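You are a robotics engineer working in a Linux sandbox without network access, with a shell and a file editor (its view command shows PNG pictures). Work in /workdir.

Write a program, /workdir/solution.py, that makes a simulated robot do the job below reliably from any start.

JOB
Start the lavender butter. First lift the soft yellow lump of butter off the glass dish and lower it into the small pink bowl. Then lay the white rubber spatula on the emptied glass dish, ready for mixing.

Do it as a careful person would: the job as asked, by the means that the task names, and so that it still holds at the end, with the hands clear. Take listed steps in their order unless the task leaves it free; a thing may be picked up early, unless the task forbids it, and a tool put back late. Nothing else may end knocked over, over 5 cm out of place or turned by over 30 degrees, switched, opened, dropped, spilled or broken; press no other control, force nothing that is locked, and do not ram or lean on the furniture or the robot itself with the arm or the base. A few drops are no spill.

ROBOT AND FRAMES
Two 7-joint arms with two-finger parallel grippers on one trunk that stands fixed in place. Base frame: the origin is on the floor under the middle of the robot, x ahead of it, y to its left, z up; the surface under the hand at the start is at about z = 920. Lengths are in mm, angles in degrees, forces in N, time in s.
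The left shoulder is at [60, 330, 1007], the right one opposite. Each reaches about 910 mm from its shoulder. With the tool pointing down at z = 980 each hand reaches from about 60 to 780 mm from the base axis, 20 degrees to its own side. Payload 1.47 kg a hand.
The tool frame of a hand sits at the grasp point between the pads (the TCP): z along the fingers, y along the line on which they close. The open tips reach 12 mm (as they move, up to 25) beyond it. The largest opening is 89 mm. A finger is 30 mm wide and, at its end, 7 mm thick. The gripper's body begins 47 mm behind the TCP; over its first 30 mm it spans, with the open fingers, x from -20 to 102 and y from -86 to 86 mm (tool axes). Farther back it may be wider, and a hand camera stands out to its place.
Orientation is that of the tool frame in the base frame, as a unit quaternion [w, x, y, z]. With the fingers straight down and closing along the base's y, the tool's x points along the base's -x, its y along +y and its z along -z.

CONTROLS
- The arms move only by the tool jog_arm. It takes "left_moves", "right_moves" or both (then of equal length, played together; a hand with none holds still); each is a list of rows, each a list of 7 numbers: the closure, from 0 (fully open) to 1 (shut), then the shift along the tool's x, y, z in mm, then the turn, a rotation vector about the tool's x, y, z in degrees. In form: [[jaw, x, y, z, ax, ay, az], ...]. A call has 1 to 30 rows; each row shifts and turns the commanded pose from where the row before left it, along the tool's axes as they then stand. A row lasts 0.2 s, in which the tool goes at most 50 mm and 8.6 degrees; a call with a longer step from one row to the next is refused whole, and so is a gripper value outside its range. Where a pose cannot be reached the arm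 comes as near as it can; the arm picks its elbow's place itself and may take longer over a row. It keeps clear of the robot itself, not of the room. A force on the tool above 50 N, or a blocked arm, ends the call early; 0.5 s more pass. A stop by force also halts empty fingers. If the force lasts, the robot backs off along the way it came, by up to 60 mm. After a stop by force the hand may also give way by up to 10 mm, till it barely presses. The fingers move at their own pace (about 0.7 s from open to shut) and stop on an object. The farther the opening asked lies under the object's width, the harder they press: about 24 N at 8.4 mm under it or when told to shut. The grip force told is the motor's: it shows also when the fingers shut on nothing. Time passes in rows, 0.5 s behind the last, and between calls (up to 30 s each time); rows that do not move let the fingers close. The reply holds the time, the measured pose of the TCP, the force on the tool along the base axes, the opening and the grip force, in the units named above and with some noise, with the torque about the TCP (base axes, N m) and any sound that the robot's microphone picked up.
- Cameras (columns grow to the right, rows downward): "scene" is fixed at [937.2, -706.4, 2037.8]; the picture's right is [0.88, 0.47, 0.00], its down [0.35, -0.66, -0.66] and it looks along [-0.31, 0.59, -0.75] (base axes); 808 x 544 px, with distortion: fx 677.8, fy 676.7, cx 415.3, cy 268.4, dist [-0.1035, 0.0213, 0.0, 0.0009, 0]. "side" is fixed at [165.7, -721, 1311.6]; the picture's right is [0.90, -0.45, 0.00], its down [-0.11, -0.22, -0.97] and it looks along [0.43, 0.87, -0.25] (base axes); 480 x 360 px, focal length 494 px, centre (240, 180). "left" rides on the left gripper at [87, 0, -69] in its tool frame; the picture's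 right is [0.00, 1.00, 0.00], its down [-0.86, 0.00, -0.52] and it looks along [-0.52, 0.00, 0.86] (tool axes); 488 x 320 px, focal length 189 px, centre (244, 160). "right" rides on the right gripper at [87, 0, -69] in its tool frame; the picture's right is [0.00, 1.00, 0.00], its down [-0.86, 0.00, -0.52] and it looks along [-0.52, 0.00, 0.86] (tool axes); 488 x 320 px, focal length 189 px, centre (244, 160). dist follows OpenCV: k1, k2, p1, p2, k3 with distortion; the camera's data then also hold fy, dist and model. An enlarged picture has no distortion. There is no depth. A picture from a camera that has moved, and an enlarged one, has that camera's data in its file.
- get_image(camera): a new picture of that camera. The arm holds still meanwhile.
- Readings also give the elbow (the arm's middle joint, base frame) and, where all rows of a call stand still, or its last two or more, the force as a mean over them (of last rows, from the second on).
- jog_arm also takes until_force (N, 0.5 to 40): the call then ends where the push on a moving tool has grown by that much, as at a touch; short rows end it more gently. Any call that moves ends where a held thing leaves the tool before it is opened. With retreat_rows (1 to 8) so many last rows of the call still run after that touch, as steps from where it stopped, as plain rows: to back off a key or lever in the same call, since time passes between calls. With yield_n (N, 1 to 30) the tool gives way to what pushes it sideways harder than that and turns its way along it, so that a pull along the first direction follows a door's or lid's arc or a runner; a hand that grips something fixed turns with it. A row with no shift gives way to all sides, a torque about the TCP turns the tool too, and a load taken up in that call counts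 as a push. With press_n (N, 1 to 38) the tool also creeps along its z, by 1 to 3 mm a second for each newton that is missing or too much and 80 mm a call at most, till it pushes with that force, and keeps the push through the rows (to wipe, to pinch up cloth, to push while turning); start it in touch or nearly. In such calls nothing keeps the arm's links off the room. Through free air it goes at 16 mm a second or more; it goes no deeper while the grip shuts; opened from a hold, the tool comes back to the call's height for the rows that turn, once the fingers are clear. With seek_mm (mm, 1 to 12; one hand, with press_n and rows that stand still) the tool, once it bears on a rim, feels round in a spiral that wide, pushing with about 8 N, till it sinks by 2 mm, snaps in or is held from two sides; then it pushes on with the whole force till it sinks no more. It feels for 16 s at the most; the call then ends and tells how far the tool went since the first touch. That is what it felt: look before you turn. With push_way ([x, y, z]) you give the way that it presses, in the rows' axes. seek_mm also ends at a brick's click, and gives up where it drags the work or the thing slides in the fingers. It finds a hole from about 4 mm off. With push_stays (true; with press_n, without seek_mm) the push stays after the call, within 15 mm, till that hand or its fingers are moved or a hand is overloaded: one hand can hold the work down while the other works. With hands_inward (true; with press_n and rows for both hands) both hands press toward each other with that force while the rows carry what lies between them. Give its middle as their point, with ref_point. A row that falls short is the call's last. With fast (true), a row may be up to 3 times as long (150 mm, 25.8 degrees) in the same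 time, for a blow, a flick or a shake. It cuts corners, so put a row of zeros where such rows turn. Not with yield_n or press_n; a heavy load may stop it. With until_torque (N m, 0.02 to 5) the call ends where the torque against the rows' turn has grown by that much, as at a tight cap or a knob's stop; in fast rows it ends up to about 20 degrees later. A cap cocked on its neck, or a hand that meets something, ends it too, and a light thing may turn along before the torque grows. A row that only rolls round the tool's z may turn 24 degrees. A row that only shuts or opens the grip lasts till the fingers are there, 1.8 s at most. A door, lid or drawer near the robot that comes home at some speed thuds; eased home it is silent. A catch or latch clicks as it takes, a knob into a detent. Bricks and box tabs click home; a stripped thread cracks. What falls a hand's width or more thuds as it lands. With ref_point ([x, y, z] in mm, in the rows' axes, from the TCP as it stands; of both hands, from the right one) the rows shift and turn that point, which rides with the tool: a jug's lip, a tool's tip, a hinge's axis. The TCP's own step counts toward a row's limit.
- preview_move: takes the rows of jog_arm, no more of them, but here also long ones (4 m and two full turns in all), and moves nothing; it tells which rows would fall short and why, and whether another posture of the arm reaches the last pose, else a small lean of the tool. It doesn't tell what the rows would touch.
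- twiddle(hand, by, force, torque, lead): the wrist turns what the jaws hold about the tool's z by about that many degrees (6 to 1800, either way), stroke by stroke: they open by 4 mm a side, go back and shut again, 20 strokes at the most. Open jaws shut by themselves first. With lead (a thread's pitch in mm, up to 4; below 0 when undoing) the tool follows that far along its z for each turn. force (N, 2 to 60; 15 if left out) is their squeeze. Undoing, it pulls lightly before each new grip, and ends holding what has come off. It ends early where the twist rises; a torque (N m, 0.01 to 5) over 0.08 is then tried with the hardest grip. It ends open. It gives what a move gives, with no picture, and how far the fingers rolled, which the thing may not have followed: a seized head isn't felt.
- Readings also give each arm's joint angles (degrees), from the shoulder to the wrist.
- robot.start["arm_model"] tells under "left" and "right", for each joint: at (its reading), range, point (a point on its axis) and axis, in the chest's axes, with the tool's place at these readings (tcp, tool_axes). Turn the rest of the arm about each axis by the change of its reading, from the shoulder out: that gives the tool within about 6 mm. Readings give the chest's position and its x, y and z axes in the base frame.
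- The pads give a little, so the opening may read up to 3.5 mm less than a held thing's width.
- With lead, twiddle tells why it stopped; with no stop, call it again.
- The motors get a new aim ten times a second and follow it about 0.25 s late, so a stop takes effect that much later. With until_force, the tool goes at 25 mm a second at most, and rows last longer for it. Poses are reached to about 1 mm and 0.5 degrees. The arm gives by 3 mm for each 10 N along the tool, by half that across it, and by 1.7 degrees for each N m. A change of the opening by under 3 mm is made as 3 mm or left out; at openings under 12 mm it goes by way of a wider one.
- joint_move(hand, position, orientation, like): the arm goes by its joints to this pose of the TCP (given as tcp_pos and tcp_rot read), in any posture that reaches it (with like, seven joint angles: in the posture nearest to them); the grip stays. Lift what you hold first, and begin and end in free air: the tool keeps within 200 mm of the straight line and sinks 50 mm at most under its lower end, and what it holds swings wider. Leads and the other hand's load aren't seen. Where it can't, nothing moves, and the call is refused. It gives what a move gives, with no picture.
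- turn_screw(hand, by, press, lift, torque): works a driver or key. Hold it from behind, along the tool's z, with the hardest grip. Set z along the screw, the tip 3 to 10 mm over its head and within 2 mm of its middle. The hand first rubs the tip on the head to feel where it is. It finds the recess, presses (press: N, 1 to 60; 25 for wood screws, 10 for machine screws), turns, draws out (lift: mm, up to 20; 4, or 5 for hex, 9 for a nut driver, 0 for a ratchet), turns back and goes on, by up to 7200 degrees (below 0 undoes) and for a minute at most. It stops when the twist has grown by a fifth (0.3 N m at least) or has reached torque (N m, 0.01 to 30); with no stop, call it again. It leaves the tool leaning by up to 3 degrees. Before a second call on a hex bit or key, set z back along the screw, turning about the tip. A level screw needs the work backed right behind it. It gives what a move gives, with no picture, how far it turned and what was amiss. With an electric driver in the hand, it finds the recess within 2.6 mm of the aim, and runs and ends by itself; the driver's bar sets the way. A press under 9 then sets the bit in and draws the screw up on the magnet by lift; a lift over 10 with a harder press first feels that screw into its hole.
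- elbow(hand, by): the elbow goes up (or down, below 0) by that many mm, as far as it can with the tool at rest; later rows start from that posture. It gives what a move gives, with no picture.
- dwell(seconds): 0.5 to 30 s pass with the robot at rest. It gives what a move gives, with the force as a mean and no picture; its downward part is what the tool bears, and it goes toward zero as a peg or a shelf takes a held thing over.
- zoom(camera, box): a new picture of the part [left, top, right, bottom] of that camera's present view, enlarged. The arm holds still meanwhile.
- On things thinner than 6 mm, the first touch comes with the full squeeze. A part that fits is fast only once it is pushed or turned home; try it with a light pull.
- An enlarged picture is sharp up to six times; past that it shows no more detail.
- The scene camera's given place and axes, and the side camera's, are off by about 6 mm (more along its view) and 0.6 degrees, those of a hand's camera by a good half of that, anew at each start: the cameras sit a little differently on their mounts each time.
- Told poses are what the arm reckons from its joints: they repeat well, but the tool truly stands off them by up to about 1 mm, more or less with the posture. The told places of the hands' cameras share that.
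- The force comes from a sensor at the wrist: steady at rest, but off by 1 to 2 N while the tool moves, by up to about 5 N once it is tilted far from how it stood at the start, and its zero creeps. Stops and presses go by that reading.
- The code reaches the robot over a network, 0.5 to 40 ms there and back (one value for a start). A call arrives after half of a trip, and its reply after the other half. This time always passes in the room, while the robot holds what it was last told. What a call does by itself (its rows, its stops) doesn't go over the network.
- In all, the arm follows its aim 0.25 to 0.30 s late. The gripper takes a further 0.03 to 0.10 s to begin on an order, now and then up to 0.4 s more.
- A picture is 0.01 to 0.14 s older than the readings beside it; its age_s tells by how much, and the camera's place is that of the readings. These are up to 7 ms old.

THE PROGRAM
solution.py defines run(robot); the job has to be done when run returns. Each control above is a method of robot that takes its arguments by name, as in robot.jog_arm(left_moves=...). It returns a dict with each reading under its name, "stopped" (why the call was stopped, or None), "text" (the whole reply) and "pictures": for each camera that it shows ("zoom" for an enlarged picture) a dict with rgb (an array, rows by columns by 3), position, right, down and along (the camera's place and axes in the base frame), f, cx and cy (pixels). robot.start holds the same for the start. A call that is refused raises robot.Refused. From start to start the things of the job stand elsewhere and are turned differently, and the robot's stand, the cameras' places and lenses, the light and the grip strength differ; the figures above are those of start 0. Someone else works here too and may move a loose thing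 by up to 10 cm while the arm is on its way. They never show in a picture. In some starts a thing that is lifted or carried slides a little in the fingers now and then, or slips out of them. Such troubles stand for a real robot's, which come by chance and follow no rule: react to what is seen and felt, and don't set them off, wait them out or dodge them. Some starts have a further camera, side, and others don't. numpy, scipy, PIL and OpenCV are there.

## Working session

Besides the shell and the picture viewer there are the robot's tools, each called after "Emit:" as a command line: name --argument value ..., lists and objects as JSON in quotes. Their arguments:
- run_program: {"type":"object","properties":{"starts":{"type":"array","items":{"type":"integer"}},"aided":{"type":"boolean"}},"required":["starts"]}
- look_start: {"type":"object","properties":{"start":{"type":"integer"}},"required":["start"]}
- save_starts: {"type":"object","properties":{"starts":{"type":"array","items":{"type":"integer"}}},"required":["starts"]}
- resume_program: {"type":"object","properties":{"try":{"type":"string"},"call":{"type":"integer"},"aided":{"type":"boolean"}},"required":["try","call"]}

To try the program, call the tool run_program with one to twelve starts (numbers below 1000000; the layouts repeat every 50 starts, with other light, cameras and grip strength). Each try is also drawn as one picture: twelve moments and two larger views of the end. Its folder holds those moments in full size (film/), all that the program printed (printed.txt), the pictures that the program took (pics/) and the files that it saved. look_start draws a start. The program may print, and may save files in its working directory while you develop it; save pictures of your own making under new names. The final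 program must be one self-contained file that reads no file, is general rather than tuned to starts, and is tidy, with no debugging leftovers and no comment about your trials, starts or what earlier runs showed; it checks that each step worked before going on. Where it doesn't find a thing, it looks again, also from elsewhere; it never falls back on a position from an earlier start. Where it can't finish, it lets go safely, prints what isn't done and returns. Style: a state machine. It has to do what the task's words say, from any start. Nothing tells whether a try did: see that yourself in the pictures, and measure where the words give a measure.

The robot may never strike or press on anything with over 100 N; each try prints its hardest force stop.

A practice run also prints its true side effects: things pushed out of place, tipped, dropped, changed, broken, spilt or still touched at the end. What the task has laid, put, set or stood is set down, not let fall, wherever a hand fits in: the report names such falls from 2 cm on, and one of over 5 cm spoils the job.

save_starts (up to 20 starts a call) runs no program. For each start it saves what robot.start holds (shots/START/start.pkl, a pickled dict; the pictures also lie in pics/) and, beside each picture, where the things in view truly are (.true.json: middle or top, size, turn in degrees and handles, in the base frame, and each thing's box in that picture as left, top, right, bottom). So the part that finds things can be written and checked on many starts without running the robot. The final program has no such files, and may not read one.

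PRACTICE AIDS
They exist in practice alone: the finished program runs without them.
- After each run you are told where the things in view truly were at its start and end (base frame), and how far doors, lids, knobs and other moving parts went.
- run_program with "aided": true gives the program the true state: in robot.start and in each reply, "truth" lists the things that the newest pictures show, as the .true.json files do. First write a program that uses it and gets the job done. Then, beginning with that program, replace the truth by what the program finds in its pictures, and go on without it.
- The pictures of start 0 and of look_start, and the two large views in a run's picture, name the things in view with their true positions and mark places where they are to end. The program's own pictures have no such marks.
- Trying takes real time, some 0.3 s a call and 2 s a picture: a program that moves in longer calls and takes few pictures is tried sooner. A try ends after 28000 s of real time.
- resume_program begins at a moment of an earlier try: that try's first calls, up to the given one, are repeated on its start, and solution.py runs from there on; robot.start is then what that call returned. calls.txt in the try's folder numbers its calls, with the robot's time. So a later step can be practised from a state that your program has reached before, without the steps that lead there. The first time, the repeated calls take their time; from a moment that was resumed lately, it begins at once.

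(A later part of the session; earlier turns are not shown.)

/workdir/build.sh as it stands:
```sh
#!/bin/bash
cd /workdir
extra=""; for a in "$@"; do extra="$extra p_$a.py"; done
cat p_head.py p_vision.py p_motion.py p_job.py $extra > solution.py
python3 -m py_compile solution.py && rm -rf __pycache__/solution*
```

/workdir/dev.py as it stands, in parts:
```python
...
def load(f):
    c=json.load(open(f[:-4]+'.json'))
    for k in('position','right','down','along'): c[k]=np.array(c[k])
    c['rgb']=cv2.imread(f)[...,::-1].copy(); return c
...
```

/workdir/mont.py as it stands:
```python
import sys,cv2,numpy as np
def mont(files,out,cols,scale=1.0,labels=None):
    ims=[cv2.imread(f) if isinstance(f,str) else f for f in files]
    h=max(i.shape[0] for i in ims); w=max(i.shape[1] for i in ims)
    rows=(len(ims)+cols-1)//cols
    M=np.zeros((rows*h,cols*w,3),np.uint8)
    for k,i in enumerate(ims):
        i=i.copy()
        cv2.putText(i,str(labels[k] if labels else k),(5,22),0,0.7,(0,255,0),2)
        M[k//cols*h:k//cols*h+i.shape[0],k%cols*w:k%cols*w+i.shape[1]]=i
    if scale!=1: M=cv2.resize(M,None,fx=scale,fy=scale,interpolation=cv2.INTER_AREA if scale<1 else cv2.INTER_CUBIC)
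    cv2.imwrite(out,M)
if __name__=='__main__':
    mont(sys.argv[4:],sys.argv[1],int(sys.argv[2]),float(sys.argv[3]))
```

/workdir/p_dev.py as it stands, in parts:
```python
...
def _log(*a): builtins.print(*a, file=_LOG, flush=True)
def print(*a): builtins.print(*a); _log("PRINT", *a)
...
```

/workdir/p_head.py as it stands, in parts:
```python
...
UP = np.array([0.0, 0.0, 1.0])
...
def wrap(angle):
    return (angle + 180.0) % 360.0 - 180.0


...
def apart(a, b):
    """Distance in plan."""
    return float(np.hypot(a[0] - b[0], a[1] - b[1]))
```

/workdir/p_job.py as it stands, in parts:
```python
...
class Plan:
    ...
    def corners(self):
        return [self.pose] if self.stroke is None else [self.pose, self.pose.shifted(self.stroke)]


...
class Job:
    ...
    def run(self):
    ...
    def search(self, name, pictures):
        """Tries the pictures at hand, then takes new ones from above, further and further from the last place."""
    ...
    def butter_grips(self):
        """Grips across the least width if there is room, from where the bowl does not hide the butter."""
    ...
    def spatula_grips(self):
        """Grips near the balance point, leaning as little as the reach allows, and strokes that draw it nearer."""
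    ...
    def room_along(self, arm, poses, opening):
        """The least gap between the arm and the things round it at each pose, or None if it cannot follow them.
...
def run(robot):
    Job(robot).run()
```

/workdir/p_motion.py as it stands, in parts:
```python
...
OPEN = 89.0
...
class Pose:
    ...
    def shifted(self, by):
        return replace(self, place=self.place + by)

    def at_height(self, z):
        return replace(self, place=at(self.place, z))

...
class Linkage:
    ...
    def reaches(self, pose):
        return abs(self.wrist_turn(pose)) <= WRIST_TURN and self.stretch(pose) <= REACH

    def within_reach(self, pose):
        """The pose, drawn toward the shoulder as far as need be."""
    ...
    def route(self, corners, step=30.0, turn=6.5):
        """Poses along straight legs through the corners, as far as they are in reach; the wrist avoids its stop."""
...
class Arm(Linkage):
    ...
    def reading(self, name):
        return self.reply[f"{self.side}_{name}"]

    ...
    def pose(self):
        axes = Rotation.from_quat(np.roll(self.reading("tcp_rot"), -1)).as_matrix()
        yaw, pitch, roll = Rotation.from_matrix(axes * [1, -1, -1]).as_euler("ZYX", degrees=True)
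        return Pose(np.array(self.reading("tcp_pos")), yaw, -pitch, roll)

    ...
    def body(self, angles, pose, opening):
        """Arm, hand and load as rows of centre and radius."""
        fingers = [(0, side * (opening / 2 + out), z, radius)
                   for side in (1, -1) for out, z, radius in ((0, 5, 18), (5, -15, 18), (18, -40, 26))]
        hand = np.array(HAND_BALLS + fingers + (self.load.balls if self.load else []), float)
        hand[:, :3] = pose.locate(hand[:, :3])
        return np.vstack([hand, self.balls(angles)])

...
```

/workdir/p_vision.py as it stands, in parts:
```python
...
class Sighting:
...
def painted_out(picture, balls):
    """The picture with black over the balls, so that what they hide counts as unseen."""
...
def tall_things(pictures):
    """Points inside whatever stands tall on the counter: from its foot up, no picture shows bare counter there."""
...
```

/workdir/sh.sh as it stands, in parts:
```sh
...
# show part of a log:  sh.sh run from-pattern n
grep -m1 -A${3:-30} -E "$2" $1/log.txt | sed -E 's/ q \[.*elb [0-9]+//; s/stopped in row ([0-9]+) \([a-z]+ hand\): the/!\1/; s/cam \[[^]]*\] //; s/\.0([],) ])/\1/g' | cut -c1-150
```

```bash
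cd /workdir && grep -n "" runs/015_start66/log.txt | sed -n '/felt None 0.0 pitch 20/,$p' | grep -v get_image | sed -E 's/ q \[.*elb [0-9]+//; s/stopped in row ([0-9]+) \([a-z]+ hand\): the/!\1/; s/cam \[[^]]*\] //; s/\.0([],) ])/\1/g' | cut -c1-150 | head -100
```

```text
145:   felt None 0 pitch 20
147:   find spatula 140 ([778.8, -55, 929], 81, 0.75)
148:90 t151.1 jog l n6 f ask50 [684.7, -4.5, 1019.8] [-82.9, 19.9, -0.3] w 49.7 0.1 F [0.1, 0.4, -0.3] 
150:   find spatula 140 ([777.5, -52.5, 929], 82, 0.98)
151:   plan right [779, -41, 950] 70 35 open 56 along 12  cost 5.1 0 room 40 40 top 1281 stretch 629 cpu 0.4
152:92 t155.2 jog l n8 f ask50 [552.7, 46.6, 1240.1] [-82.8, 19.9, -0.1] w 49.7 0 F [0.2, 0.3, -0.2] 
153:93 t159.5 joi l n1 f ask89 [370.3, 469.9, 1279.9] [114.9, -19.9, 0.1] w 49.7 0.1 F [-0.1, 0.4, 0.5] 
154:94 t160.7 jog l n1 f ask89 [370.3, 469.9, 1279.9] [114.9, -19.9, 0.1] w 88.5 0 F [0, 0.4, 0.6] 
155:95 t167.3 jog r n30 f ask89 [623.1, -103.7, 1280.5] [70.4, 35.1, -0.4] w 88.9 0 F [-1.2, 0.4, -0.3] 
156:96 t169.8 jog r n9 f ask89 [763.1, -80.5, 1010.1] [69.6, 35.1, 0.6] w 88.9 0.1 F [-0.9, 0.2, -0.7] 
158:   find spatula 140 ([768.8, -47.5, 929], 83, 0.95)
159:   plan right [770, -41, 951] 83 45 open 50 along 12  cost 2.4 0.2 room 40 38 top 1010 stretch 632 cpu 0.2
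160:98 t172.9 jog r n4 f ask89 [763.4, -94.1, 1003.9] [82.8, 44.9, 0.1] w 88.9 0 F [-1, 0.2, -0.8] 
162:   find spatula 140 ([768.8, -47.5, 929], 83, 0.95)
163:   plan right [770, -41, 951] 83 45 open 50 along 12  cost 2.3 0.2 room 40 38 top 1004 stretch 632 cpu 0.2
164:100 t175.7 jog r n1 f ask50 [762.6, -93, 1002.8] [83.4, 44.9, -0] w 50 0.1 F [-0.6, 0.1, -0.8] 
165:101 t179.1 jog r n14 f4 ask50 [770.4, -41.6, 962.7] [82.8, 44.9, 0.1] w 50 0.2 F [-0.9, 0.1, -0.9] 
166:102 t181.1 jog r n18 f2.5 ask50 [770.3, -41.3, 949.8] [82.9, 44.9, 0] w 50 0.5 F [-0.8, 0.6, -0.2] !7 force
167:   felt None -0.8 pitch 45
169:   find spatula 140 ([768.8, -48.8, 929], 82, 0.74)
170:104 t187.5 jog r n1 f ask50 [770.2, -41.4, 951.8] [82.8, 44.9, 0.1] w 50 0 F [-0.8, 0.3, -0.8] 
171:105 t188.7 jog r n1 f ask0 [770.4, -41.4, 952] [82.8, 44.9, 0.1] w 10.5 20.6 F [-1, 0.4, -0.9] 
172:   TRUE rubber spatula [771, -51, 928] 84 2 [922, 934]
173:106 t190.2 jog r n4 f ask0 [763.6, -42.6, 1000.2] [82.8, 44.9, 0.1] w 10.5 20.5 F [-0.9, 0.6, -1.2] 
174:   TRUE rubber spatula [764, -53, 976] 84 2 [970, 982]
175:   plan right [450, -22, 979] 40 45 open 35 along 0  cost 1.2 0 room 40 40 top 1007 stretch 285 cpu 0.0
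176:DROP spatula row 1 of 17
177:107 t194.9 jog r n20 f ask0 [450.3, -21.7, 1005.8] [40.1, 45.3, -0.1] w 0 15.3 F [-1.4, 0.2, -0.7] 
178:   TRUE rubber spatula [755, -51, 928] 84 1 [922, 934]
179:108 t196.1 jog r n3 f ask0 [450.3, -21.6, 1005.8] [40.1, 45.3, -0.1] w 0 15.9 F [-1.6, 0.2, -0.8] 
180:PRINT LAY_SPATULA: the spatula slipped out of the fingers
181:109 t197.3 jog r n3 f ask0 [450.3, -21.6, 1005.8] [40.1, 45.3, -0.1] w 0 15.9 F [-1.6, 0.1, -0.9] 
182:110 t198.4 jog r n2 f ask17 [450.3, -21.6, 1005.8] [40.1, 45.3, -0.1] w 16.8 0.1 F [-1.4, 0.1, -0.8] 
183:111 t199.4 jog r n2 f ask17 [449.9, -21.7, 1019.9] [40.1, 45.3, -0.1] w 16.8 0.1 F [-1.6, 0.2, -1.1] 
184:112 t200.6 jog r n2 f ask34 [449.9, -21.6, 1019.9] [40.1, 45.3, -0.1] w 33.9 0 F [-1.6, 0.2, -0.9] 
185:113 t201.6 jog r n2 f ask34 [451, -22.5, 1034.2] [40, 45.4, -0.3] w 33.9 0 F [-1.6, 0, -1] 
186:114 t202.8 jog r n2 f ask51 [450.1, -21.9, 1034.3] [40, 45.4, -0.3] w 50.8 0.1 F [-1.5, 0.2, -0.9] 
187:115 t203.8 jog r n2 f ask51 [450.5, -21.1, 1047.7] [40, 45.4, -0.3] w 50.8 0 F [-1.4, 0.2, -1.1] 
188:116 t204.8 jog r n1 f ask66 [450.5, -21.1, 1047.7] [40, 45.4, -0.3] w 66.1 0 F [-1.4, 0.4, -1.1] 
189:117 t206.8 jog r n7 f ask66 [452, -21.5, 1239.5] [40, 45.2, -0.3] w 66.1 0.2 F [-1.3, 0, -0.9] 
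190:118 t209.8 joi r n1 f ask89 [370.2, -470.5, 1280.5] [-115, -19.9, 0.1] w 66.1 0 F [-0.8, 0.2, -0.1] 
191:119 t210.8 jog r n1 f ask89 [370, -469.5, 1280.3] [-115, -19.9, 0.1] w 88.9 0 F [-0.9, 0.1, -0.2] 
195:   find dish 140 ([446.5, -25, 922], 0, 0.93)
196:   find bowl 140 ([475.5, 190, 994], 0, 0.61)
197:   find butter 140 ([463.8, 207.5, 940], 117, 0)
198:   find spatula 140 None
199:   find spatula 140 None
200:   find spatula 140 None
201:   find spatula 400 ([772.9, -62.3, 956], 85, 0.84)
202:   plan right [773, -53, 977] 73 40 open 56 along 12  cost 5.3 0 room 40 40 top 1280 stretch 622 cpu 0.3
203:123 t236.4 jog r n30 f ask89 [648.3, -121.5, 1281.1] [66.9, 38.1, 0.3] w 88.9 0.1 F [-0.9, 0.2, -0.8] 
204:124 t239.1 jog r n10 f ask89 [759.4, -99.2, 1035.3] [73, 40.3, -0.3] w 88.9 0 F [-0.9, -0.1, -1.1] 
206:   find spatula 140 ([749.1, -54.8, 942], 84, 0.86)
207:   plan right [750, -46, 964] 84 40 open 50 along 12  cost 2.1 0 room 40 40 top 1035 stretch 625 cpu 0.2
208:126 t243.8 jog r n3 f ask89 [745.6, -94.1, 1021.3] [83.8, 40.2, 0.2] w 88.9 0.1 F [-1, 0, -0.7] 
210:   find spatula 140 ([747.9, -56, 942], 84, 0.85)
211:   plan right [749, -45, 964] 84 35 open 50 along 12  cost 1.8 0 room 40 40 top 1026 stretch 632 cpu 0.2
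212:128 t247.2 jog r n1 f ask50 [742.6, -87.8, 1025.1] [84, 34.9, -0.1] w 50 0 F [-0.8, 0, -0.8] 
213:129 t250.6 jog r n14 f4 ask50 [748.7, -46.1, 976.7] [84, 34.9, -0.1] w 50 0 F [-0.8, -0.2, -0.8] 
214:130 t253.4 jog r n18 f2.5 ask50 [748.6, -45.7, 950.2] [83.9, 34.8, 0.1] w 50 0.8 F [-1.2, 0.4, 0.2] !11 forc
215:   felt None -13.9 pitch 35
216:131 t255.4 jog r n7 f ask50 [743.5, -87.9, 1025.5] [84, 34.9, 0] w 50 0.1 F [-0.8, -0.1, -0.8] 
218:   find spatula 140 ([746.6, -54.8, 942], 84, 0.85)
219:133 t258.1 jog r n1 f ask50 [743.4, -87.8, 1025.6] [84.1, 34.8, -0] w 50 0 F [-0.8, 0.1, -0.9] 
220:134 t261.5 jog r n14 f4 ask50 [748.5, -44.4, 975.9] [84.1, 35.2, -0.3] w 50 0 F [-0.7, 0.1, -0.7] 
221:135 t264.3 jog r n18 f2.5 ask50 [749.2, -44.9, 950.5] [84.1, 35.3, -0.2] w 50 0.1 F [-1, 0.2, -0.3] !11 forc
222:   felt None -13.6 pitch 35
223:136 t265.1 jog r n1 f ask50 [749.1, -45, 953.6] [84.1, 35.2, -0.3] w 50 0 F [-0.7, 0.1, -0.9] 
224:137 t266.2 jog r n1 f ask0 [749.1, -45, 953.8] [84.1, 35.2, -0.3] w 10.5 20.9 F [-0.7, 0.1, -0.4] 
225:   TRUE rubber spatula [750, -51, 928] 85 1 [922, 934]
226:138 t267.6 jog r n4 f ask0 [744.4, -46, 1000.9] [84.1, 35.2, -0.3] w 10.5 20.8 F [-0.5, 0.3, -1.4] 
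227:   TRUE rubber spatula [745, -52, 975] 85 1 [969, 981]
228:   plan right [454, -19, 980] 40 35 open 35 along 0  cost 1.2 0 room 40 40 top 1008 stretch 326 cpu 0.0
229:139 t269 jog r n16 f ask0 [695.6, -42.1, 1008] [76.7, 35.4, -0.1] w 0 16.7 F [-1, 0.4, -0.9] !4 held 
230:   TRUE rubber spatula [734, -54, 928] 83 1 [922, 934]
231:140 t270.2 jog r n3 f ask0 [695.6, -42.1, 1008] [76.9, 35.4, -0.2] w 0 16.6 F [-1, 0.4, -1] 
232:PRINT LAY_SPATULA: the spatula slipped out of the fingers
233:141 t271.4 jog r n3 f ask0 [695.6, -42, 1008] [76.9, 35.4, -0.2] w 0 17.2 F [-0.9, 0.4, -0.9] 
234:142 t272.6 jog r n2 f ask17 [695.6, -42.1, 1008] [76.9, 35.4, -0.2] w 16.8 0 F [-1, 0.3, -0.8] 
235:143 t273.6 jog r n2 f ask17 [695.6, -42.2, 1021.8] [76.9, 35.3, -0.3] w 16.8 0.1 F [-1, 0.1, -0.9] 
236:144 t274.7 jog r n2 f ask34 [695.6, -42.1, 1021.9] [76.9, 35.3, -0.3] w 33.9 0.1 F [-1, 0.1, -0.8] 
237:145 t275.7 jog r n2 f ask34 [695.2, -42.2, 1036] [76.9, 35.3, -0.3] w 33.9 0.1 F [-1, 0.1, -0.9] 
238:146 t276.9 jog r n2 f ask51 [695.2, -42.2, 1036.1] [76.9, 35.3, -0.3] w 50.8 0 F [-1, 0.3, -0.9] 
239:147 t277.9 jog r n2 f ask51 [695.6, -42.6, 1049.4] [76.9, 35.3, -0.3] w 50.8 0.2 F [-0.8, 0.1, -0.9] 
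240:148 t278.9 jog r n1 f ask66 [695.4, -42.4, 1049.6] [76.9, 35.3, -0.3] w 66.1 0 F [-0.7, 0.1, -1.1] 
241:149 t280.9 jog r n7 f ask66 [636.9, -55.7, 1239.5] [76.8, 35.2, -0.2] w 66.1 0.1 F [-0.9, 0.2, -1.3] 
242:150 t284.5 joi r n1 f ask89 [369.9, -470.5, 1280.3] [-115.2, -20, -0.1] w 66.1 0 F [-0.5, 0.1, -0.5] 
243:151 t285.5 jog r n1 f ask89 [370.6, -469.7, 1280.1] [-115.2, -20, -0.1] w 88.9 0 F [-0.7, 0.3, -0.8] 
247:   find dish 140 ([446.5, -25, 922], 0, 0.93)
248:   find bowl 140 ([475.5, 190, 994], 0, 0.6)
249:   find butter 140 ([463.8, 207.3, 940], 114, 0)
250:   find spatula 140 ([754.6, -64.1, 956], 85, 0.84)
251:   plan right [757, -50, 976] 61 25 open 62 along 12  cost 5.5 0 room 40 40 top 1280 stretch 625 cpu 0.3
252:155 t295.4 jog r n30 f ask89 [647.6, -100.3, 1221.7] [61.2, 25, -0.2] w 88.9 0.1 F [-1, 0.2, -0.8] 
253:156 t298 jog r n6 f ask89 [741.2, -77.4, 1042.7] [61.3, 25.1, -0.2] w 88.9 0.1 F [-0.8, 0.4, -0.5] 
255:   find spatula 140 ([730.9, -55.3, 942], 83, 0.86)
256:   plan right [734, -41, 961] 59 20 open 62 along 12  cost 3.1 0 room 40 40 top 1043 stretch 616 cpu 0.3
257:158 t303.4 jog r n2 f ask89 [721.1, -62.4, 1032.6] [58.6, 19.8, 0.1] w 88.9 0 F [-0.7, 0.2, -0.7] 
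259:   find spatula 140 ([729.6, -54.1, 942], 83, 0.84)
260:   plan right [732, -40, 961] 59 15 open 62 along 12  cost 2.8 0 room 40 40 top 1033 stretch 632 cpu 0.2
```

```bash
cd /workdir && cat > p_near.py <<'E'

# ---- development only: lets the load fall once, just short of its vessel
_jog = Arm.jog
_rng = np.random.default_rng()
_at = {"butter": _rng.uniform(75, 125), "spatula": _rng.uniform(70, 170)}
_jobs = []
_init = Job.__init__
def _keep(self, robot): _init(self, robot); _jobs.append(self)
Job.__init__ = _keep
def _drop_jog(self, rows, **options):
    if self.load and _at[self.load.name] > 0:
        goal = _jobs[0].seen[{"butter": "bowl", "spatula": "dish"}[self.load.name]].place
        place, axes = self.pose.place.copy(), self.pose.axes
        for i, r in enumerate(rows):
            place = place + axes @ np.array(r[1:4]); axes = axes @ Rotation.from_rotvec(np.radians(r[4:])).as_matrix()
            if apart(place, goal) < _at[self.load.name]:
                _log("DROP", self.load.name, "at", round(apart(place, goal)))
                _at[self.load.name] = 0
                jaw = rows[0][0]
                rows = list(rows[:i + 1]) + [[1 - (self.reading("width") + 14) / OPEN, 0, 0, 0, 0, 0, 0]] * 3 + [[jaw, 0, 0, 0, 0, 0, 0]] * 4
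                break
    return _jog(self, rows[:30], **options)
Arm.jog = _drop_jog
E
cat > cl.sh <<'E'
#!/bin/bash
for r in "$@"; do echo "=== $r"; grep -E "DROP|felt|PRINT|END|TRUE (but|rub|gla|sma)|None$" $r/log.txt | tail -n +5 | cut -c1-110 | sed 's/\.0//g; s/cam \[[^]]*\] //' | awk '{if($0 ~ /TRUE/){last[$2]=$0} else {for(k in last)print last[k]; delete last; print}}' | head -${N:-40}; done
E
chmod +x cl.sh; ./build.sh dev near
```

```text
(no output)
```

Emit:
run_program --starts '[52,66,50,53,58,62,68,70]' --aided true

```text
start 52: the program ran to its end; ended at 1551 s after 402 calls; force stops 0; side effects: none; picture: runs/016_start52/film.png
truly, at the start (base frame, mm): butter lump middle [486.0, -76.0, 938.0]; pink bowl top [518.0, 165.0, 927.0], turned -68.0 degrees; rubber spatula middle [784.0, 125.0, 928.0], turned -146.0 degrees; glass dish middle [485.0, -74.0, 935.0], turned 76.0 degrees; small bowl middle [518.0, 165.0, 957.0], turned -68.0 degrees; teaspoon middle [375.0, 17.0, 928.0], turned -83.0 degrees; corn cob middle [478.0, 448.0, 1077.0], turned -90.0 degrees; chicken drumstick middle [629.0, 397.0, 1066.0]; corn cob middle [554.0, 476.0, 1076.0], turned 90.0 degrees; jar cap middle [575.0, -259.0, 1032.0], turned 117.0 degrees; lavender sprig middle [473.0, -262.0, 924.0], turned -176.0 degrees; grill plate middle [592.0, 478.0, 1048.0], turned 90.0 degrees; chicken thigh middle [702.0, 391.0, 1065.0]
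truly, at the end (base frame, mm): butter lump middle [511.0, 176.0, 947.0]; pink bowl top [518.0, 166.0, 927.0], turned -68.0 degrees; rubber spatula middle [571.0, 38.0, 937.0], turned 177.0 degrees; glass dish middle [486.0, -74.0, 935.0], turned 78.0 degrees; corn cob middle [478.0, 448.0, 1077.0], turned -90.0 degrees; corn cob middle [554.0, 476.0, 1076.0], turned 90.0 degrees; grill plate middle [592.0, 478.0, 1048.0], turned 90.0 degrees; chicken drumstick middle [629.0, 397.0, 1066.0]; chicken thigh middle [652.0, 568.0, 1066.0]; jar cap middle [575.0, -259.0, 1032.0], turned 117.0 degrees; dish towel middle [499.0, -354.0, 938.0], its own corners [[574.0, -317.0, 934.0], [573.0, -388.0, 927.0], [592.0, -387.0, 939.0], [604.0, -339.0, 926.0]], 20% lying open; electric grill middle [592.0, 478.0, 980.0], turned 90.0 degrees; chicken drumstick middle [709.0, 502.0, 1066.0]; chicken thigh middle [702.0, 391.0, 1065.0]; lavender sprig middle [473.0, -262.0, 924.0], turned -176.0 degrees; lavender jar middle [575.0, -259.0, 976.0], turned 117.0 degrees
LOWER_BUTTER: the butter slipped out of the fingers
LAY_SPATULA: the spatula slipped out of the fingers
LAY_SPATULA: there is no safe way to the dish
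LAY_SPATULA: there is no safe way to the dish
TAKE_SPATULA: the spatula is no longer where it was
TAKE_SPATULA: the spatula is no longer where it was
SURVEY: the spatula is not to be seen
TAKE_SPATULA: the spatula is no longer where it was
SURVEY: the spatula is not to be seen
SURVEY: the spatula is not to be seen
TAKE_SPATULA: the spatula is no longer where it was
TAKE_SPATULA: the spatula is no longer where it was
TAKE_SPATULA: the spatula is no longer where it was
SURVEY: the spatula is not to be seen
Not done: the spatula is not on the dish.

start 66: the program ran to its end; ended at 309 s after 153 calls; force stops 0; side effects: none; picture: runs/016_start66/film.png
truly, at the start (base frame, mm): butter lump middle [436.0, -26.0, 938.0]; pink bowl top [467.0, 192.0, 927.0], turned -88.0 degrees; rubber spatula middle [690.0, -40.0, 928.0], turned 98.0 degrees; glass dish middle [435.0, -24.0, 935.0], turned 76.0 degrees; jar cap middle [525.0, -209.0, 1032.0], turned 117.0 degrees; lavender jar middle [525.0, -209.0, 976.0], turned 117.0 degrees; lavender sprig middle [423.0, -212.0, 924.0], turned -176.0 degrees; small bowl middle [467.0, 192.0, 957.0], turned -88.0 degrees; dish towel middle [449.0, -304.0, 938.0], its own corners [[524.0, -267.0, 934.0], [523.0, -338.0, 927.0], [542.0, -337.0, 939.0], [554.0, -290.0, 926.0]], 20% lying open; teaspoon middle [325.0, 67.0, 928.0], turned -83.0 degrees; corn cob middle [428.0, 498.0, 1077.0], turned -90.0 degrees; chicken drumstick middle [579.0, 446.0, 1066.0]; lavender sprig middle [633.0, -275.0, 924.0], turned -170.0 degrees; large mug middle [626.0, -360.0, 982.0], turned -54.0 degrees; corn cob middle [504.0, 526.0, 1076.0], turned 90.0 degrees; chicken thigh middle [652.0, 441.0, 1065.0]
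truly, at the end (base frame, mm): butter lump middle [463.0, 118.0, 945.0]; pink bowl top [467.0, 193.0, 927.0], turned -86.0 degrees; rubber spatula middle [690.0, -40.0, 928.0], turned 98.0 degrees; glass dish middle [435.0, -24.0, 935.0], turned 76.0 degrees; corn cob middle [428.0, 498.0, 1077.0], turned -90.0 degrees; corn cob middle [504.0, 526.0, 1076.0], turned 90.0 degrees; grill plate middle [542.0, 528.0, 1048.0], turned 90.0 degrees; chicken drumstick middle [579.0, 446.0, 1066.0]; chicken thigh middle [603.0, 618.0, 1066.0]; chicken thigh middle [652.0, 441.0, 1065.0]; electric grill middle [542.0, 528.0, 980.0], turned 90.0 degrees; chicken drumstick middle [659.0, 552.0, 1066.0]; dish towel middle [449.0, -304.0, 938.0], its own corners [[524.0, -267.0, 934.0], [523.0, -338.0, 927.0], [542.0, -337.0, 939.0], [554.0, -290.0, 926.0]], 20% lying open; jar cap middle [525.0, -209.0, 1032.0], turned 117.0 degrees; large mug middle [626.0, -360.0, 982.0], turned -54.0 degrees; lavender jar middle [525.0, -209.0, 976.0], turned 117.0 degrees
LOWER_BUTTER: the butter slipped out of the fingers
TAKE_BUTTER: there is no safe way to the butter
TAKE_BUTTER: there is no safe way to the butter
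TAKE_BUTTER: there is no safe way to the butter
TAKE_BUTTER: there is no safe way to the butter
TAKE_BUTTER: there is no safe way to the butter
TAKE_BUTTER: there is no safe way to the butter
TAKE_BUTTER: there is no safe way to the butter
TAKE_BUTTER: there is no safe way to the butter
TAKE_BUTTER: there is no safe way to the butter
TAKE_BUTTER: there is no safe way to the butter
TAKE_BUTTER: there is no safe way to the butter
TAKE_BUTTER: there is no safe way to the butter
TAKE_BUTTER: there is no safe way to the butter
Not done: the butter is not in the bowl.
Not done: the spatula is not on the dish.

start 50: the program ran to its end; ended at 179 s after 104 calls; force stops 0; side effects: none; picture: runs/016_start50/film.png
truly, at the start (base frame, mm): butter lump middle [486.0, -76.0, 938.0]; pink bowl top [519.0, 145.0, 927.0], turned 172.0 degrees; rubber spatula middle [835.0, 11.0, 928.0], turned 1.0 degrees; glass dish middle [485.0, -74.0, 935.0], turned 76.0 degrees; small bowl middle [519.0, 145.0, 957.0], turned 172.0 degrees; teaspoon middle [375.0, 17.0, 928.0], turned -83.0 degrees; corn cob middle [478.0, 448.0, 1077.0], turned -90.0 degrees; corn cob middle [554.0, 476.0, 1076.0], turned 90.0 degrees; chicken drumstick middle [629.0, 396.0, 1066.0]; jar cap middle [575.0, -259.0, 1032.0], turned 117.0 degrees; grill plate middle [592.0, 478.0, 1048.0], turned 90.0 degrees; lavender sprig middle [473.0, -262.0, 924.0], turned -176.0 degrees
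truly, at the end (base frame, mm): butter lump middle [525.0, 141.0, 946.0]; pink bowl top [519.0, 145.0, 927.0], turned 172.0 degrees; rubber spatula middle [483.0, -69.0, 953.0], turned 10.0 degrees; glass dish middle [485.0, -74.0, 935.0], turned 76.0 degrees; corn cob middle [478.0, 448.0, 1077.0], turned -90.0 degrees; corn cob middle [554.0, 476.0, 1076.0], turned 90.0 degrees; grill plate middle [592.0, 478.0, 1048.0], turned 90.0 degrees; chicken drumstick middle [629.0, 396.0, 1066.0]; chicken thigh middle [653.0, 568.0, 1066.0]; jar cap middle [575.0, -259.0, 1032.0], turned 117.0 degrees; dish towel middle [499.0, -354.0, 938.0], its own corners [[574.0, -317.0, 934.0], [573.0, -388.0, 927.0], [592.0, -387.0, 939.0], [604.0, -340.0, 926.0]], 20% lying open; electric grill middle [592.0, 478.0, 980.0], turned 90.0 degrees; chicken drumstick middle [709.0, 502.0, 1066.0]; chicken thigh middle [702.0, 391.0, 1065.0]; lavender sprig middle [473.0, -262.0, 924.0], turned -176.0 degrees; lavender jar middle [575.0, -259.0, 976.0], turned 117.0 degrees
LOWER_BUTTER: the butter slipped out of the fingers
LAY_SPATULA: the spatula slipped out of the fingers

start 53: the program ran to its end; ended at 368 s after 184 calls; force stops 0; side effects: butter dish was pushed out of place; picture: runs/016_start53/film.png
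truly, at the start (base frame, mm): butter lump middle [536.0, -26.0, 938.0]; pink bowl top [514.0, 244.0, 927.0], turned -12.0 degrees; rubber spatula middle [798.0, 1.0, 928.0], turned 143.0 degrees; glass dish middle [535.0, -24.0, 935.0], turned 76.0 degrees; teaspoon middle [425.0, 67.0, 928.0], turned -83.0 degrees; jar cap middle [625.0, -209.0, 1032.0], turned 117.0 degrees; lavender sprig middle [523.0, -212.0, 924.0], turned -176.0 degrees; lavender jar middle [625.0, -209.0, 976.0], turned 117.0 degrees; dish towel middle [549.0, -304.0, 938.0], its own corners [[624.0, -267.0, 934.0], [623.0, -338.0, 927.0], [642.0, -337.0, 939.0], [654.0, -289.0, 926.0]], 20% lying open; small bowl middle [514.0, 244.0, 957.0], turned -12.0 degrees
truly, at the end (base frame, mm): butter lump middle [523.0, 234.0, 950.0]; pink bowl top [514.0, 244.0, 927.0], turned -12.0 degrees; rubber spatula middle [508.0, -31.0, 953.0], turned -150.0 degrees; glass dish middle [505.0, -30.0, 935.0], turned 37.0 degrees; corn cob middle [528.0, 498.0, 1077.0], turned -90.0 degrees; corn cob middle [604.0, 526.0, 1076.0], turned 90.0 degrees; grill plate middle [642.0, 528.0, 1048.0], turned 90.0 degrees; chicken drumstick middle [679.0, 447.0, 1066.0]; dish towel middle [549.0, -304.0, 938.0], its own corners [[624.0, -267.0, 934.0], [623.0, -338.0, 927.0], [642.0, -337.0, 939.0], [654.0, -289.0, 926.0]], 20% lying open; chicken thigh middle [702.0, 618.0, 1066.0]; small bowl middle [514.0, 244.0, 957.0], turned -12.0 degrees; electric grill middle [642.0, 528.0, 980.0], turned 90.0 degrees; jar cap middle [625.0, -209.0, 1032.0], turned 117.0 degrees; chicken thigh middle [752.0, 441.0, 1065.0]; chicken drumstick middle [759.0, 553.0, 1066.0]
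LOWER_BUTTER: the butter slipped out of the fingers
LAY_SPATULA: the spatula slipped out of the fingers

start 58: the program ran to its end; ended at 1244 s after 303 calls; force stops 0; side effects: butter dish was pushed out of place; picture: runs/016_start58/film.png
truly, at the start (base frame, mm): butter lump middle [515.0, -99.0, 938.0]; pink bowl top [520.0, 154.0, 927.0], turned -167.0 degrees; rubber spatula middle [804.0, 46.0, 928.0], turned 97.0 degrees; glass dish middle [514.0, -97.0, 935.0], turned 90.0 degrees; teaspoon middle [375.0, 17.0, 928.0], turned -83.0 degrees; jar cap middle [575.0, -259.0, 1032.0], turned 117.0 degrees; lavender sprig middle [473.0, -262.0, 924.0], turned -176.0 degrees; small bowl middle [520.0, 154.0, 957.0], turned -167.0 degrees; corn cob middle [478.0, 448.0, 1077.0], turned -90.0 degrees; lavender jar middle [575.0, -259.0, 976.0], turned 117.0 degrees
truly, at the end (base frame, mm): butter lump middle [520.0, 138.0, 948.0]; rubber spatula middle [538.0, -93.0, 924.0], turned 112.0 degrees; glass dish middle [448.0, -164.0, 935.0], turned 98.0 degrees; corn cob middle [478.0, 448.0, 1077.0], turned -90.0 degrees; corn cob middle [554.0, 476.0, 1076.0], turned 90.0 degrees; grill plate middle [592.0, 478.0, 1048.0], turned 90.0 degrees; chicken drumstick middle [629.0, 397.0, 1066.0]; chicken thigh middle [652.0, 568.0, 1066.0]; jar cap middle [575.0, -259.0, 1032.0], turned 117.0 degrees; dish towel middle [499.0, -354.0, 938.0], its own corners [[574.0, -317.0, 934.0], [573.0, -388.0, 927.0], [592.0, -387.0, 939.0], [604.0, -339.0, 926.0]], 20% lying open; electric grill middle [592.0, 478.0, 980.0], turned 90.0 degrees; chicken drumstick middle [709.0, 502.0, 1066.0]; chicken thigh middle [702.0, 391.0, 1065.0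]; lavender sprig middle [473.0, -262.0, 924.0], turned -176.0 degrees; lavender jar middle [575.0, -259.0, 976.0], turned 117.0 degrees; large mug middle [676.0, -410.0, 982.0], turned -54.0 degrees
LOWER_BUTTER: the butter slipped out of the fingers
LAY_SPATULA: the spatula slipped out of the fingers
TAKE_SPATULA: the spatula slipped out of the fingers
TAKE_SPATULA: there is no safe way to the spatula
TAKE_SPATULA: there is no safe way to the spatula
TAKE_SPATULA: there is no safe way to the spatula
TAKE_SPATULA: there is no safe way to the spatula
TAKE_SPATULA: there is no safe way to the spatula
TAKE_SPATULA: there is no safe way to the spatula
TAKE_SPATULA: there is no safe way to the spatula
TAKE_SPATULA: there is no safe way to the spatula
TAKE_SPATULA: there is no safe way to the spatula
Not done: the spatula is not on the dish.

start 62: the program ran to its end; ended at 156 s after 129 calls; force stops 0; side effects: none; picture: runs/016_start62/film.png
truly, at the start (base frame, mm): butter lump middle [486.0, -76.0, 938.0]; pink bowl top [411.0, 197.0, 927.0], turned 177.0 degrees; rubber spatula middle [867.0, -120.0, 928.0], turned -84.0 degrees; glass dish middle [485.0, -74.0, 935.0], turned 76.0 degrees; small bowl middle [411.0, 197.0, 957.0], turned 177.0 degrees; teaspoon middle [375.0, 17.0, 928.0], turned -83.0 degrees; corn cob middle [478.0, 448.0, 1077.0], turned -90.0 degrees; jar cap middle [575.0, -259.0, 1032.0], turned 117.0 degrees; chicken drumstick middle [629.0, 396.0, 1066.0]; corn cob middle [554.0, 476.0, 1076.0], turned 90.0 degrees; lavender sprig middle [473.0, -262.0, 924.0], turned -176.0 degrees; lavender jar middle [575.0, -259.0, 976.0], turned 117.0 degrees
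truly, at the end (base frame, mm): butter lump middle [408.0, 197.0, 947.0]; pink bowl top [410.0, 198.0, 927.0], turned 177.0 degrees; rubber spatula middle [867.0, -120.0, 928.0], turned -84.0 degrees; glass dish middle [485.0, -74.0, 935.0], turned 76.0 degrees; corn cob middle [478.0, 448.0, 1077.0], turned -90.0 degrees; corn cob middle [554.0, 476.0, 1076.0], turned 90.0 degrees; grill plate middle [592.0, 478.0, 1048.0], turned 90.0 degrees; chicken drumstick middle [629.0, 396.0, 1066.0]; chicken thigh middle [653.0, 568.0, 1066.0]; jar cap middle [575.0, -259.0, 1032.0], turned 117.0 degrees; dish towel middle [499.0, -354.0, 938.0], its own corners [[574.0, -317.0, 934.0], [573.0, -388.0, 927.0], [592.0, -387.0, 939.0], [604.0, -340.0, 926.0]], 20% lying open; electric grill middle [592.0, 478.0, 980.0], turned 90.0 degrees; chicken drumstick middle [709.0, 502.0, 1066.0]; chicken thigh middle [702.0, 391.0, 1065.0]; lavender sprig middle [473.0, -262.0, 924.0], turned -176.0 degrees; small bowl middle [410.0, 198.0, 957.0], turned 177.0 degrees
LOWER_BUTTER: the butter slipped out of the fingers
TAKE_SPATULA: there is no safe way to the spatula
TAKE_SPATULA: there is no safe way to the spatula
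TAKE_SPATULA: there is no safe way to the spatula
TAKE_SPATULA: there is no safe way to the spatula
TAKE_SPATULA: there is no safe way to the spatula
TAKE_SPATULA: there is no safe way to the spatula
TAKE_SPATULA: there is no safe way to the spatula
TAKE_SPATULA: there is no safe way to the spatula
TAKE_SPATULA: there is no safe way to the spatula
TAKE_SPATULA: there is no safe way to the spatula
TAKE_SPATULA: there is no safe way to the spatula
TAKE_SPATULA: there is no safe way to the spatula
Not done: the spatula is not on the dish.

start 68: the program ran to its end; ended at 414 s after 207 calls; force stops 0; side effects: teaspoon on the floor; butter dish was pushed out of place; teaspoon was pushed out of place; picture: runs/016_start68/film.png
truly, at the start (base frame, mm): butter lump middle [536.0, -26.0, 938.0]; pink bowl top [573.0, 242.0, 927.0], turned 175.0 degrees; rubber spatula middle [741.0, -65.0, 928.0], turned -94.0 degrees; glass dish middle [535.0, -24.0, 935.0], turned 76.0 degrees; teaspoon middle [425.0, 67.0, 928.0], turned -83.0 degrees; jar cap middle [625.0, -209.0, 1032.0], turned 117.0 degrees; lavender sprig middle [523.0, -212.0, 924.0], turned -176.0 degrees
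truly, at the end (base frame, mm): butter lump middle [580.0, 241.0, 944.0]; pink bowl top [572.0, 242.0, 927.0], turned 174.0 degrees; rubber spatula middle [479.0, 25.0, 952.0], turned 150.0 degrees; glass dish middle [452.0, 43.0, 935.0], turned 77.0 degrees; corn cob middle [528.0, 498.0, 1077.0], turned -90.0 degrees; corn cob middle [604.0, 526.0, 1076.0], turned 90.0 degrees; grill plate middle [642.0, 528.0, 1048.0], turned 90.0 degrees; chicken drumstick middle [679.0, 446.0, 1066.0]; dish towel middle [549.0, -304.0, 938.0], its own corners [[624.0, -267.0, 934.0], [623.0, -338.0, 927.0], [642.0, -337.0, 939.0], [654.0, -290.0, 926.0]], 20% lying open; chicken thigh middle [703.0, 618.0, 1066.0]; electric grill middle [642.0, 528.0, 980.0], turned 90.0 degrees; jar cap middle [625.0, -209.0, 1032.0], turned 117.0 degrees; chicken thigh middle [752.0, 441.0, 1065.0]; small bowl middle [572.0, 242.0, 957.0], turned 174.0 degrees; chicken drumstick middle [759.0, 552.0, 1066.0]
LOWER_BUTTER: the butter slipped out of the fingers
LAY_SPATULA: the spatula slipped out of the fingers
LAY_SPATULA: the spatula slipped out of the fingers

start 70: the program ran to its end; ended at 209 s after 117 calls; force stops 0; side effects: none; picture: runs/016_start70/film.png
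truly, at the start (base frame, mm): butter lump middle [486.0, -76.0, 938.0]; pink bowl top [540.0, 199.0, 927.0], turned -88.0 degrees; rubber spatula middle [788.0, 123.0, 928.0], turned -85.0 degrees; glass dish middle [485.0, -74.0, 935.0], turned 76.0 degrees; teaspoon middle [375.0, 17.0, 928.0], turned -83.0 degrees; jar cap middle [575.0, -259.0, 1032.0], turned 117.0 degrees; lavender sprig middle [473.0, -262.0, 924.0], turned -176.0 degrees; lavender jar middle [575.0, -259.0, 976.0], turned 117.0 degrees; corn cob middle [478.0, 448.0, 1077.0], turned -90.0 degrees; small bowl middle [540.0, 199.0, 957.0], turned -88.0 degrees; dish towel middle [499.0, -354.0, 938.0], its own corners [[574.0, -317.0, 934.0], [573.0, -388.0, 927.0], [592.0, -387.0, 939.0], [604.0, -339.0, 926.0]], 20% lying open; corn cob middle [554.0, 476.0, 1076.0], turned 90.0 degrees; chicken drumstick middle [629.0, 397.0, 1066.0]; grill plate middle [592.0, 478.0, 1048.0], turned 90.0 degrees
truly, at the end (base frame, mm): butter lump middle [538.0, 220.0, 947.0]; rubber spatula middle [483.0, -73.0, 953.0], turned -150.0 degrees; glass dish middle [485.0, -74.0, 935.0], turned 76.0 degrees; corn cob middle [478.0, 448.0, 1077.0], turned -90.0 degrees; corn cob middle [554.0, 476.0, 1076.0], turned 90.0 degrees; grill plate middle [592.0, 478.0, 1048.0], turned 90.0 degrees; chicken drumstick middle [629.0, 397.0, 1066.0]; chicken thigh middle [652.0, 568.0, 1066.0]; jar cap middle [575.0, -259.0, 1032.0], turned 117.0 degrees; dish towel middle [499.0, -354.0, 938.0], its own corners [[574.0, -317.0, 934.0], [573.0, -388.0, 927.0], [592.0, -387.0, 939.0], [604.0, -339.0, 926.0]], 20% lying open; electric grill middle [592.0, 478.0, 980.0], turned 90.0 degrees; chicken drumstick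 middle [709.0, 502.0, 1066.0]; chicken thigh middle [702.0, 391.0, 1065.0]; lavender sprig middle [473.0, -262.0, 924.0], turned -176.0 degrees; lavender jar middle [575.0, -259.0, 976.0], turned 117.0 degrees; large mug middle [676.0, -410.0, 982.0], turned -54.0 degrees
LOWER_BUTTER: the butter slipped out of the fingers
LAY_SPATULA: the spatula slipped out of the fingers
```

```bash
cd /workdir && cat > vw.sh <<'E'
#!/bin/bash
# vw.sh run from-pattern n : compact log without pictures
sed -n "/$2/,\$p" $1/log.txt | grep -vE "get_image| zoom " | sed -E 's/ q \[.*elb [0-9]+//; s/stopped in row ([0-9]+) \([a-z]+ hand\): the/!\1/; s/cam \[[^]]*\] //; s/\.0([],) ])/\1/g; s/ F \[[^]]*\]//; s/\.[0-9]([],])/\1/g' | cut -c1-140 | head -${3:-40}
E
chmod +x vw.sh; ./vw.sh runs/016_start62 DROP 200 | grep -E "find|plan|felt|PRINT|TRUE" | head -48; echo;  ./vw.sh runs/016_start66 DROP 200 | grep -E "find|plan|felt|PRINT|TRUE" | head -40
```

```text
   TRUE butter lump [475, 103, 940] None None 967.0
PRINT LOWER_BUTTER: the butter slipped out of the fingers
   find dish 140 ([499, -66, 922], 0, 0.95)
   find bowl 140 ([425, 205, 994], 0, 0.66)
   find butter 140 ([490, 107, 940], 129, 0)
   find spatula 140 ([878, -116, 929], 276, 0.96)
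   plan left [491, 107, 938] -51 0 open 72 along 0  cost 1.7 3.8 room 34 15 top 1280 stretch 446 cpu 0.9
   find butter 140 ([469, 103, 940], 123, 0)
   find bowl 40 ([405, 202, 994], 0, 0.46)
   plan left [470, 103, 938] -57 0 open 72 along 0  cost 0.1 3.4 room 37 16 top 1018 stretch 431 cpu 0.4
   find butter 140 ([473, 105, 940], 111, 0)
   find bowl 40 ([411, 199, 994], 0, 0.42)
   plan left [474, 106, 938] -69 0 open 72 along 0  cost 0.1 5.8 room 25 9 top 1018 stretch 433 cpu 1.5
   felt None 0.4 pitch 0
   find butter 140 ([469, 118, 940], 105, 0)
   TRUE butter lump [475, 103, 1048] None None 1075.0
   plan left [412, 199, 956] -60 0 open 55 along 0  cost 0.3 0 room 40 40 top 1054 stretch 357 cpu 0.0
   TRUE butter lump [413, 197, 1047] None None 1075.0
   find bowl 140 ([407, 200, 994], 0, 0.56)
   plan left [407, 200, 956] -60 0 open 55 along 0  cost 0 0 room 40 40 top 1054 stretch 353 cpu 0.0
   TRUE butter lump [409, 198, 1049] None None 1076.0
   find bowl 140 ([408, 200, 994], 0, 0.59)
   plan left [408, 200, 956] -60 0 open 55 along 0  cost 0 0 room 40 40 top 1055 stretch 355 cpu 0.0
   TRUE butter lump [410, 197, 962] None None 990.0
   TRUE butter lump [410, 197, 948] None None 975.0
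   felt butter -2.7 pitch 0
   find bowl 140 None
   find dish 140 ([499, -66, 922], 0, 0.96)
   find bowl 140 ([425, 205, 994], 0, 0.47)
   find butter 140 ([412, 224, 940], 105, 0)
   find spatula 140 ([878, -116, 929], 276, 0.96)
PRINT TAKE_SPATULA: there is no safe way to the spatula
   find dish 140 ([499, -66, 922], 0, 0.96)
   find bowl 140 ([425, 205, 994], 0, 0.46)
   find butter 140 ([413, 223, 940], 102, 0)
   find spatula 140 ([878, -116, 929], 276, 0.96)
PRINT TAKE_SPATULA: there is no safe way to the spatula
   find dish 140 ([499, -66, 922], 0, 0.96)
   find bowl 140 ([425, 205, 994], 0, 0.47)
   find butter 140 ([412, 223, 940], 105, 0)
   find spatula 140 ([878, -116, 929], 276, 0.96)
PRINT TAKE_SPATULA: there is no safe way to the spatula
   find dish 140 ([499, -66, 922], 0, 0.96)
   find bowl 140 ([425, 205, 994], 0, 0.47)
   find butter 140 ([412, 224, 940], 105, 0)
   find spatula 140 ([878, -116, 929], 276, 0.97)
PRINT TAKE_SPATULA: there is no safe way to the spatula
   find dish 140 ([499, -66, 922], 0, 0.96)

   TRUE butter lump [449, 121, 1008] None None 1038.0
   TRUE butter lump [453, 121, 1008] None None 1038.0
   TRUE butter lump [456, 121, 1008] None None 1038.0
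PRINT LOWER_BUTTER: the butter slipped out of the fingers
   TRUE butter lump [463, 118, 945] None None 980.0
   find dish 140 ([446, -25, 922], 0, 0.92)
   find bowl 140 ([472, 191, 994], 0, 0.74)
   find butter 140 ([471, 121, 940], 147, 0)
   find spatula 140 ([698, -33, 929], 99, 0.94)
   find bowl 140 ([468, 193, 994], 0, 0.97)
   find butter 140 None
PRINT TAKE_BUTTER: there is no safe way to the butter
   find dish 140 ([446, -25, 922], 0, 0.92)
   find bowl 140 ([472, 191, 994], 0, 0.73)
   find butter 140 ([472, 122, 940], 147, 0)
   find spatula 140 ([698, -35, 929], 99, 0.94)
   find bowl 140 ([468, 191, 994], 0, 0.97)
   find butter 140 None
PRINT TAKE_BUTTER: there is no safe way to the butter
   find dish 140 ([446, -25, 922], 0, 0.92)
   find bowl 140 ([472, 191, 994], 0, 0.71)
   find butter 140 ([472, 122, 940], 153, 0)
   find spatula 140 ([698, -33, 929], 99, 0.94)
   find bowl 140 ([468, 191, 994], 0, 0.97)
   find butter 140 None
PRINT TAKE_BUTTER: there is no safe way to the butter
   find dish 140 ([446, -25, 922], 0, 0.92)
   find bowl 140 ([472, 191, 994], 0, 0.72)
   find butter 140 ([471, 121, 940], 150, 0)
   find spatula 140 ([698, -35, 929], 99, 0.93)
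   find bowl 140 ([468, 191, 994], 0, 0.97)
   find butter 140 None
PRINT TAKE_BUTTER: there is no safe way to the butter
   find dish 140 ([446, -25, 922], 0, 0.92)
   find bowl 140 ([472, 191, 994], 0, 0.73)
   find butter 140 ([472, 122, 940], 150, 0)
   find spatula 140 ([698, -35, 929], 99, 0.94)
   find bowl 140 ([468, 191, 994], 0, 0.97)
   find butter 140 None
PRINT TAKE_BUTTER: there is no safe way to the butter
```

```bash
cd /workdir && ls shots | tr '\n' ' '; ls runs/016_start62/pics | head -8; grep -m3 joi runs/016_start62/log.txt; cat > pl.py <<'E'
import re,sys,time
from dev import load,pickle,glob,os,truths
exec(''.join(open(f'p_{n}.py').read() for n in('head','vision','motion','job')))
class Fake:
    class Refused(Exception): pass
def make(run):
    s=int(run.split('start')[1])%50
    s=s if os.path.exists(f'shots/{s}') else s+50
    r=Fake(); r.start=pickle.load(open(f'shots/{s}/start.pkl','rb'))
    job=Job(r)
    for arm in job.arms:
        m=re.search(r'joi %s .* q (\[.*?\])'%arm.side[0],open(run+'/log.txt').read())
        arm.reply=dict(r.start); arm.reply[arm.side+'_joint angles']=eval(m[1]); arm.reply[arm.side+'_tcp_pos']=arm.lookout.place
        arm.reply[arm.side+'_tcp_rot']=np.roll(Rotation.from_matrix(arm.lookout.axes).as_quat(),1)
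    fs=sorted(glob.glob(run+'/pics/*.png')); fs=[f for f in fs if not os.path.basename(f).startswith('000')][:3]
    pics=[load(f) for f in fs]
    pics[0]=painted_out(pics[0],np.vstack([arm.body(arm.angles,arm.pose,arm.opening) for arm in job.arms]))
    job.obstacles=cKDTree(tall_things(pics)); job.pics=pics
    return job
def S(x,y,z,yaw=0): return Sighting(np.array([x,y,z],float),yaw)
def show(job,plans,n=8):
    plans=[p for p in plans if p.arm.reaches(p.pose.shifted(12*UP))]; out=[]
    for p in plans:
        p.hover=p.arm.within_reach(p.hover); poses=[p.hover]+p.arm.route([p.hover,*p.corners()])
        pre=p.arm.route([p.arm.pose,p.hover.at_height(1280),p.hover])
        room=job.room_along(p.arm,pre+poses,p.opening)
        out.append((-99 if room is None else room[len(pre):].min(),p))
    print(len(plans),'in reach')
    for r,p in sorted(out,key=lambda x:-x[0])[:n]: print(round(r,1),p.arm.side,p.pose.place.round(),round(wrap(p.pose.yaw)),p.pose.pitch,p.opening,p.along,p.stroke is not None,round(p.cost,1))
    return sorted(out,key=lambda x:-x[0])
E
cat > t4.py <<'E'
from pl import *
job=make('runs/016_start62')
job.seen=dict(dish=S(499,-66,922),bowl=S(425,205,994),butter=S(412,224,940),spatula=S(878,-116,929,276))
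o=show(job,job.spatula_grips())
job=make('runs/016_start66')
job.seen=dict(dish=S(446,-25,922),bowl=S(468,193,994),butter=S(471,121,940,147))
o=show(job,job.butter_grips())
E
export OMP_NUM_THREADS=1 OPENBLAS_NUM_THREADS=1; python3 t4.py; grep -h plan runs/*_start12/log.txt | tail -12
```

```text
0 1 10 11 12 13 14 15 16 17 18 19 2 20 21 22 23 24 25 26 27 28 29 3 4 5 50 51 52 53 54 55 56 57 58 59 6 60 61 62 63 64 65 66 67 68 69 7 8 9 000_left.json
000_left.png
000_right.json
000_right.png
000_scene.json
000_scene.png
000_side.json
000_side.png
1 t5.3 joi l n1 f ask89 [369.6, 469.9, 1280.1] [114.8, -20.0, -0.2] w 88.8 0.0 F [-0.3, 0.0, -0.2] q [-24, -12, -12, 78, 19, 116, 87] elb 1304 
2 t10.4 joi r n1 f ask89 [370.2, -470.3, 1279.7] [-115.1, -20.0, -0.1] w 88.8 0.1 F [-0.5, 0.0, 0.0] q [-24, -12, -13, 78, 19, 116, 87] elb 1304 
39 t64.8 joi l n1 f ask89 [369.9, 469.8, 1279.9] [115.0, -20.1, -0.1] w 85.5 0.0 F [-0.4, 0.5, 0.0] q [-26, -12, -11, 78, 20, 116, 86] elb 1304 
2 in reach
3.6 right [ 916. -137.  947.] 6 55 70.0 0.0 True 5.8
-21.2 right [ 914. -130.  947.] 18 55 70.0 0.0 True 6.8
224 in reach
3.4 left [471. 119. 941.] 87 50 82.0 0.0 False 10.0
3.4 right [471. 119. 941.] 87 50 82.0 0.0 False 11.0
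1.6 left [471. 123. 941.] 87 40 82.0 0.0 False 9.0
1.6 right [471. 123. 941.] 87 40 82.0 0.0 False 10.0
-0.5 left [471. 119. 942.] 102 50 79.5 0.0 False 8.8
-0.5 right [471. 119. 942.] 102 50 79.5 0.0 False 9.8
-0.9 right [471. 122. 942.] 102 40 79.5 0.0 False 8.8
-0.9 left [471. 122. 942.] 102 40 79.5 0.0 False 7.8
   plan right [486.0, -90.0, 946.0] -102 0 open 64.0 along 0.0  cost 1.3 0.0 room 20 20 top 1280 stretch 453 cpu 0.1
   plan right [485.0, -81.0, 946.0] -93 0 open 64.0 along 0.0  cost 0.1 0.0 room 20 20 top 1026 stretch 457 cpu 0.0
   plan right [408.0, 180.0, 956.0] -75 0 open 55.0 along 0.0  cost 0.7 0.0 room 20 20 top 1042 stretch 575 cpu 0.0
   plan right [412.0, 195.0, 956.0] -75 0 open 55.0 along 0.0  cost 0.0 0.0 room 20 20 top 1042 stretch 590 cpu 0.0
   plan right [905.0, -167.0, 947.0] -5 50 open 70.0 along 0.0 DRAW cost 8.5 1.1 room 20 11 top 1280 stretch 630 cpu 0.3
   plan right [907.0, -151.0, 947.0] -6 55 open 70.0 along 0.0 DRAW cost 6.9 0.9 room 20 13 top 995 stretch 627 cpu 0.1
   plan right [846.0, -135.0, 947.0] 6 30 open 70.0 along 0.0 DRAW cost 4.7 0.0 room 20 20 top 1012 stretch 632 cpu 0.1
   plan right [793.0, -117.0, 951.0] 70 35 open 50.0 along 12.0  cost 2.2 0.0 room 20 20 top 1013 stretch 629 cpu 0.1
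   plan right [792.0, -116.0, 951.0] 70 35 open 50.0 along 12.0  cost 1.9 0.0 room 20 20 top 1013 stretch 628 cpu 0.1
   plan right [470.0, -100.0, 980.0] 30 35 open 35.0 along 0.0  cost 1.2 0.2 room 18 20 top 1005 stretch 297 cpu 0.0
   plan right [472.0, -80.0, 980.0] 30 35 open 35.0 along 0.0  cost 0.1 0.0 room 20 20 top 1005 stretch 307 cpu 0.0
```

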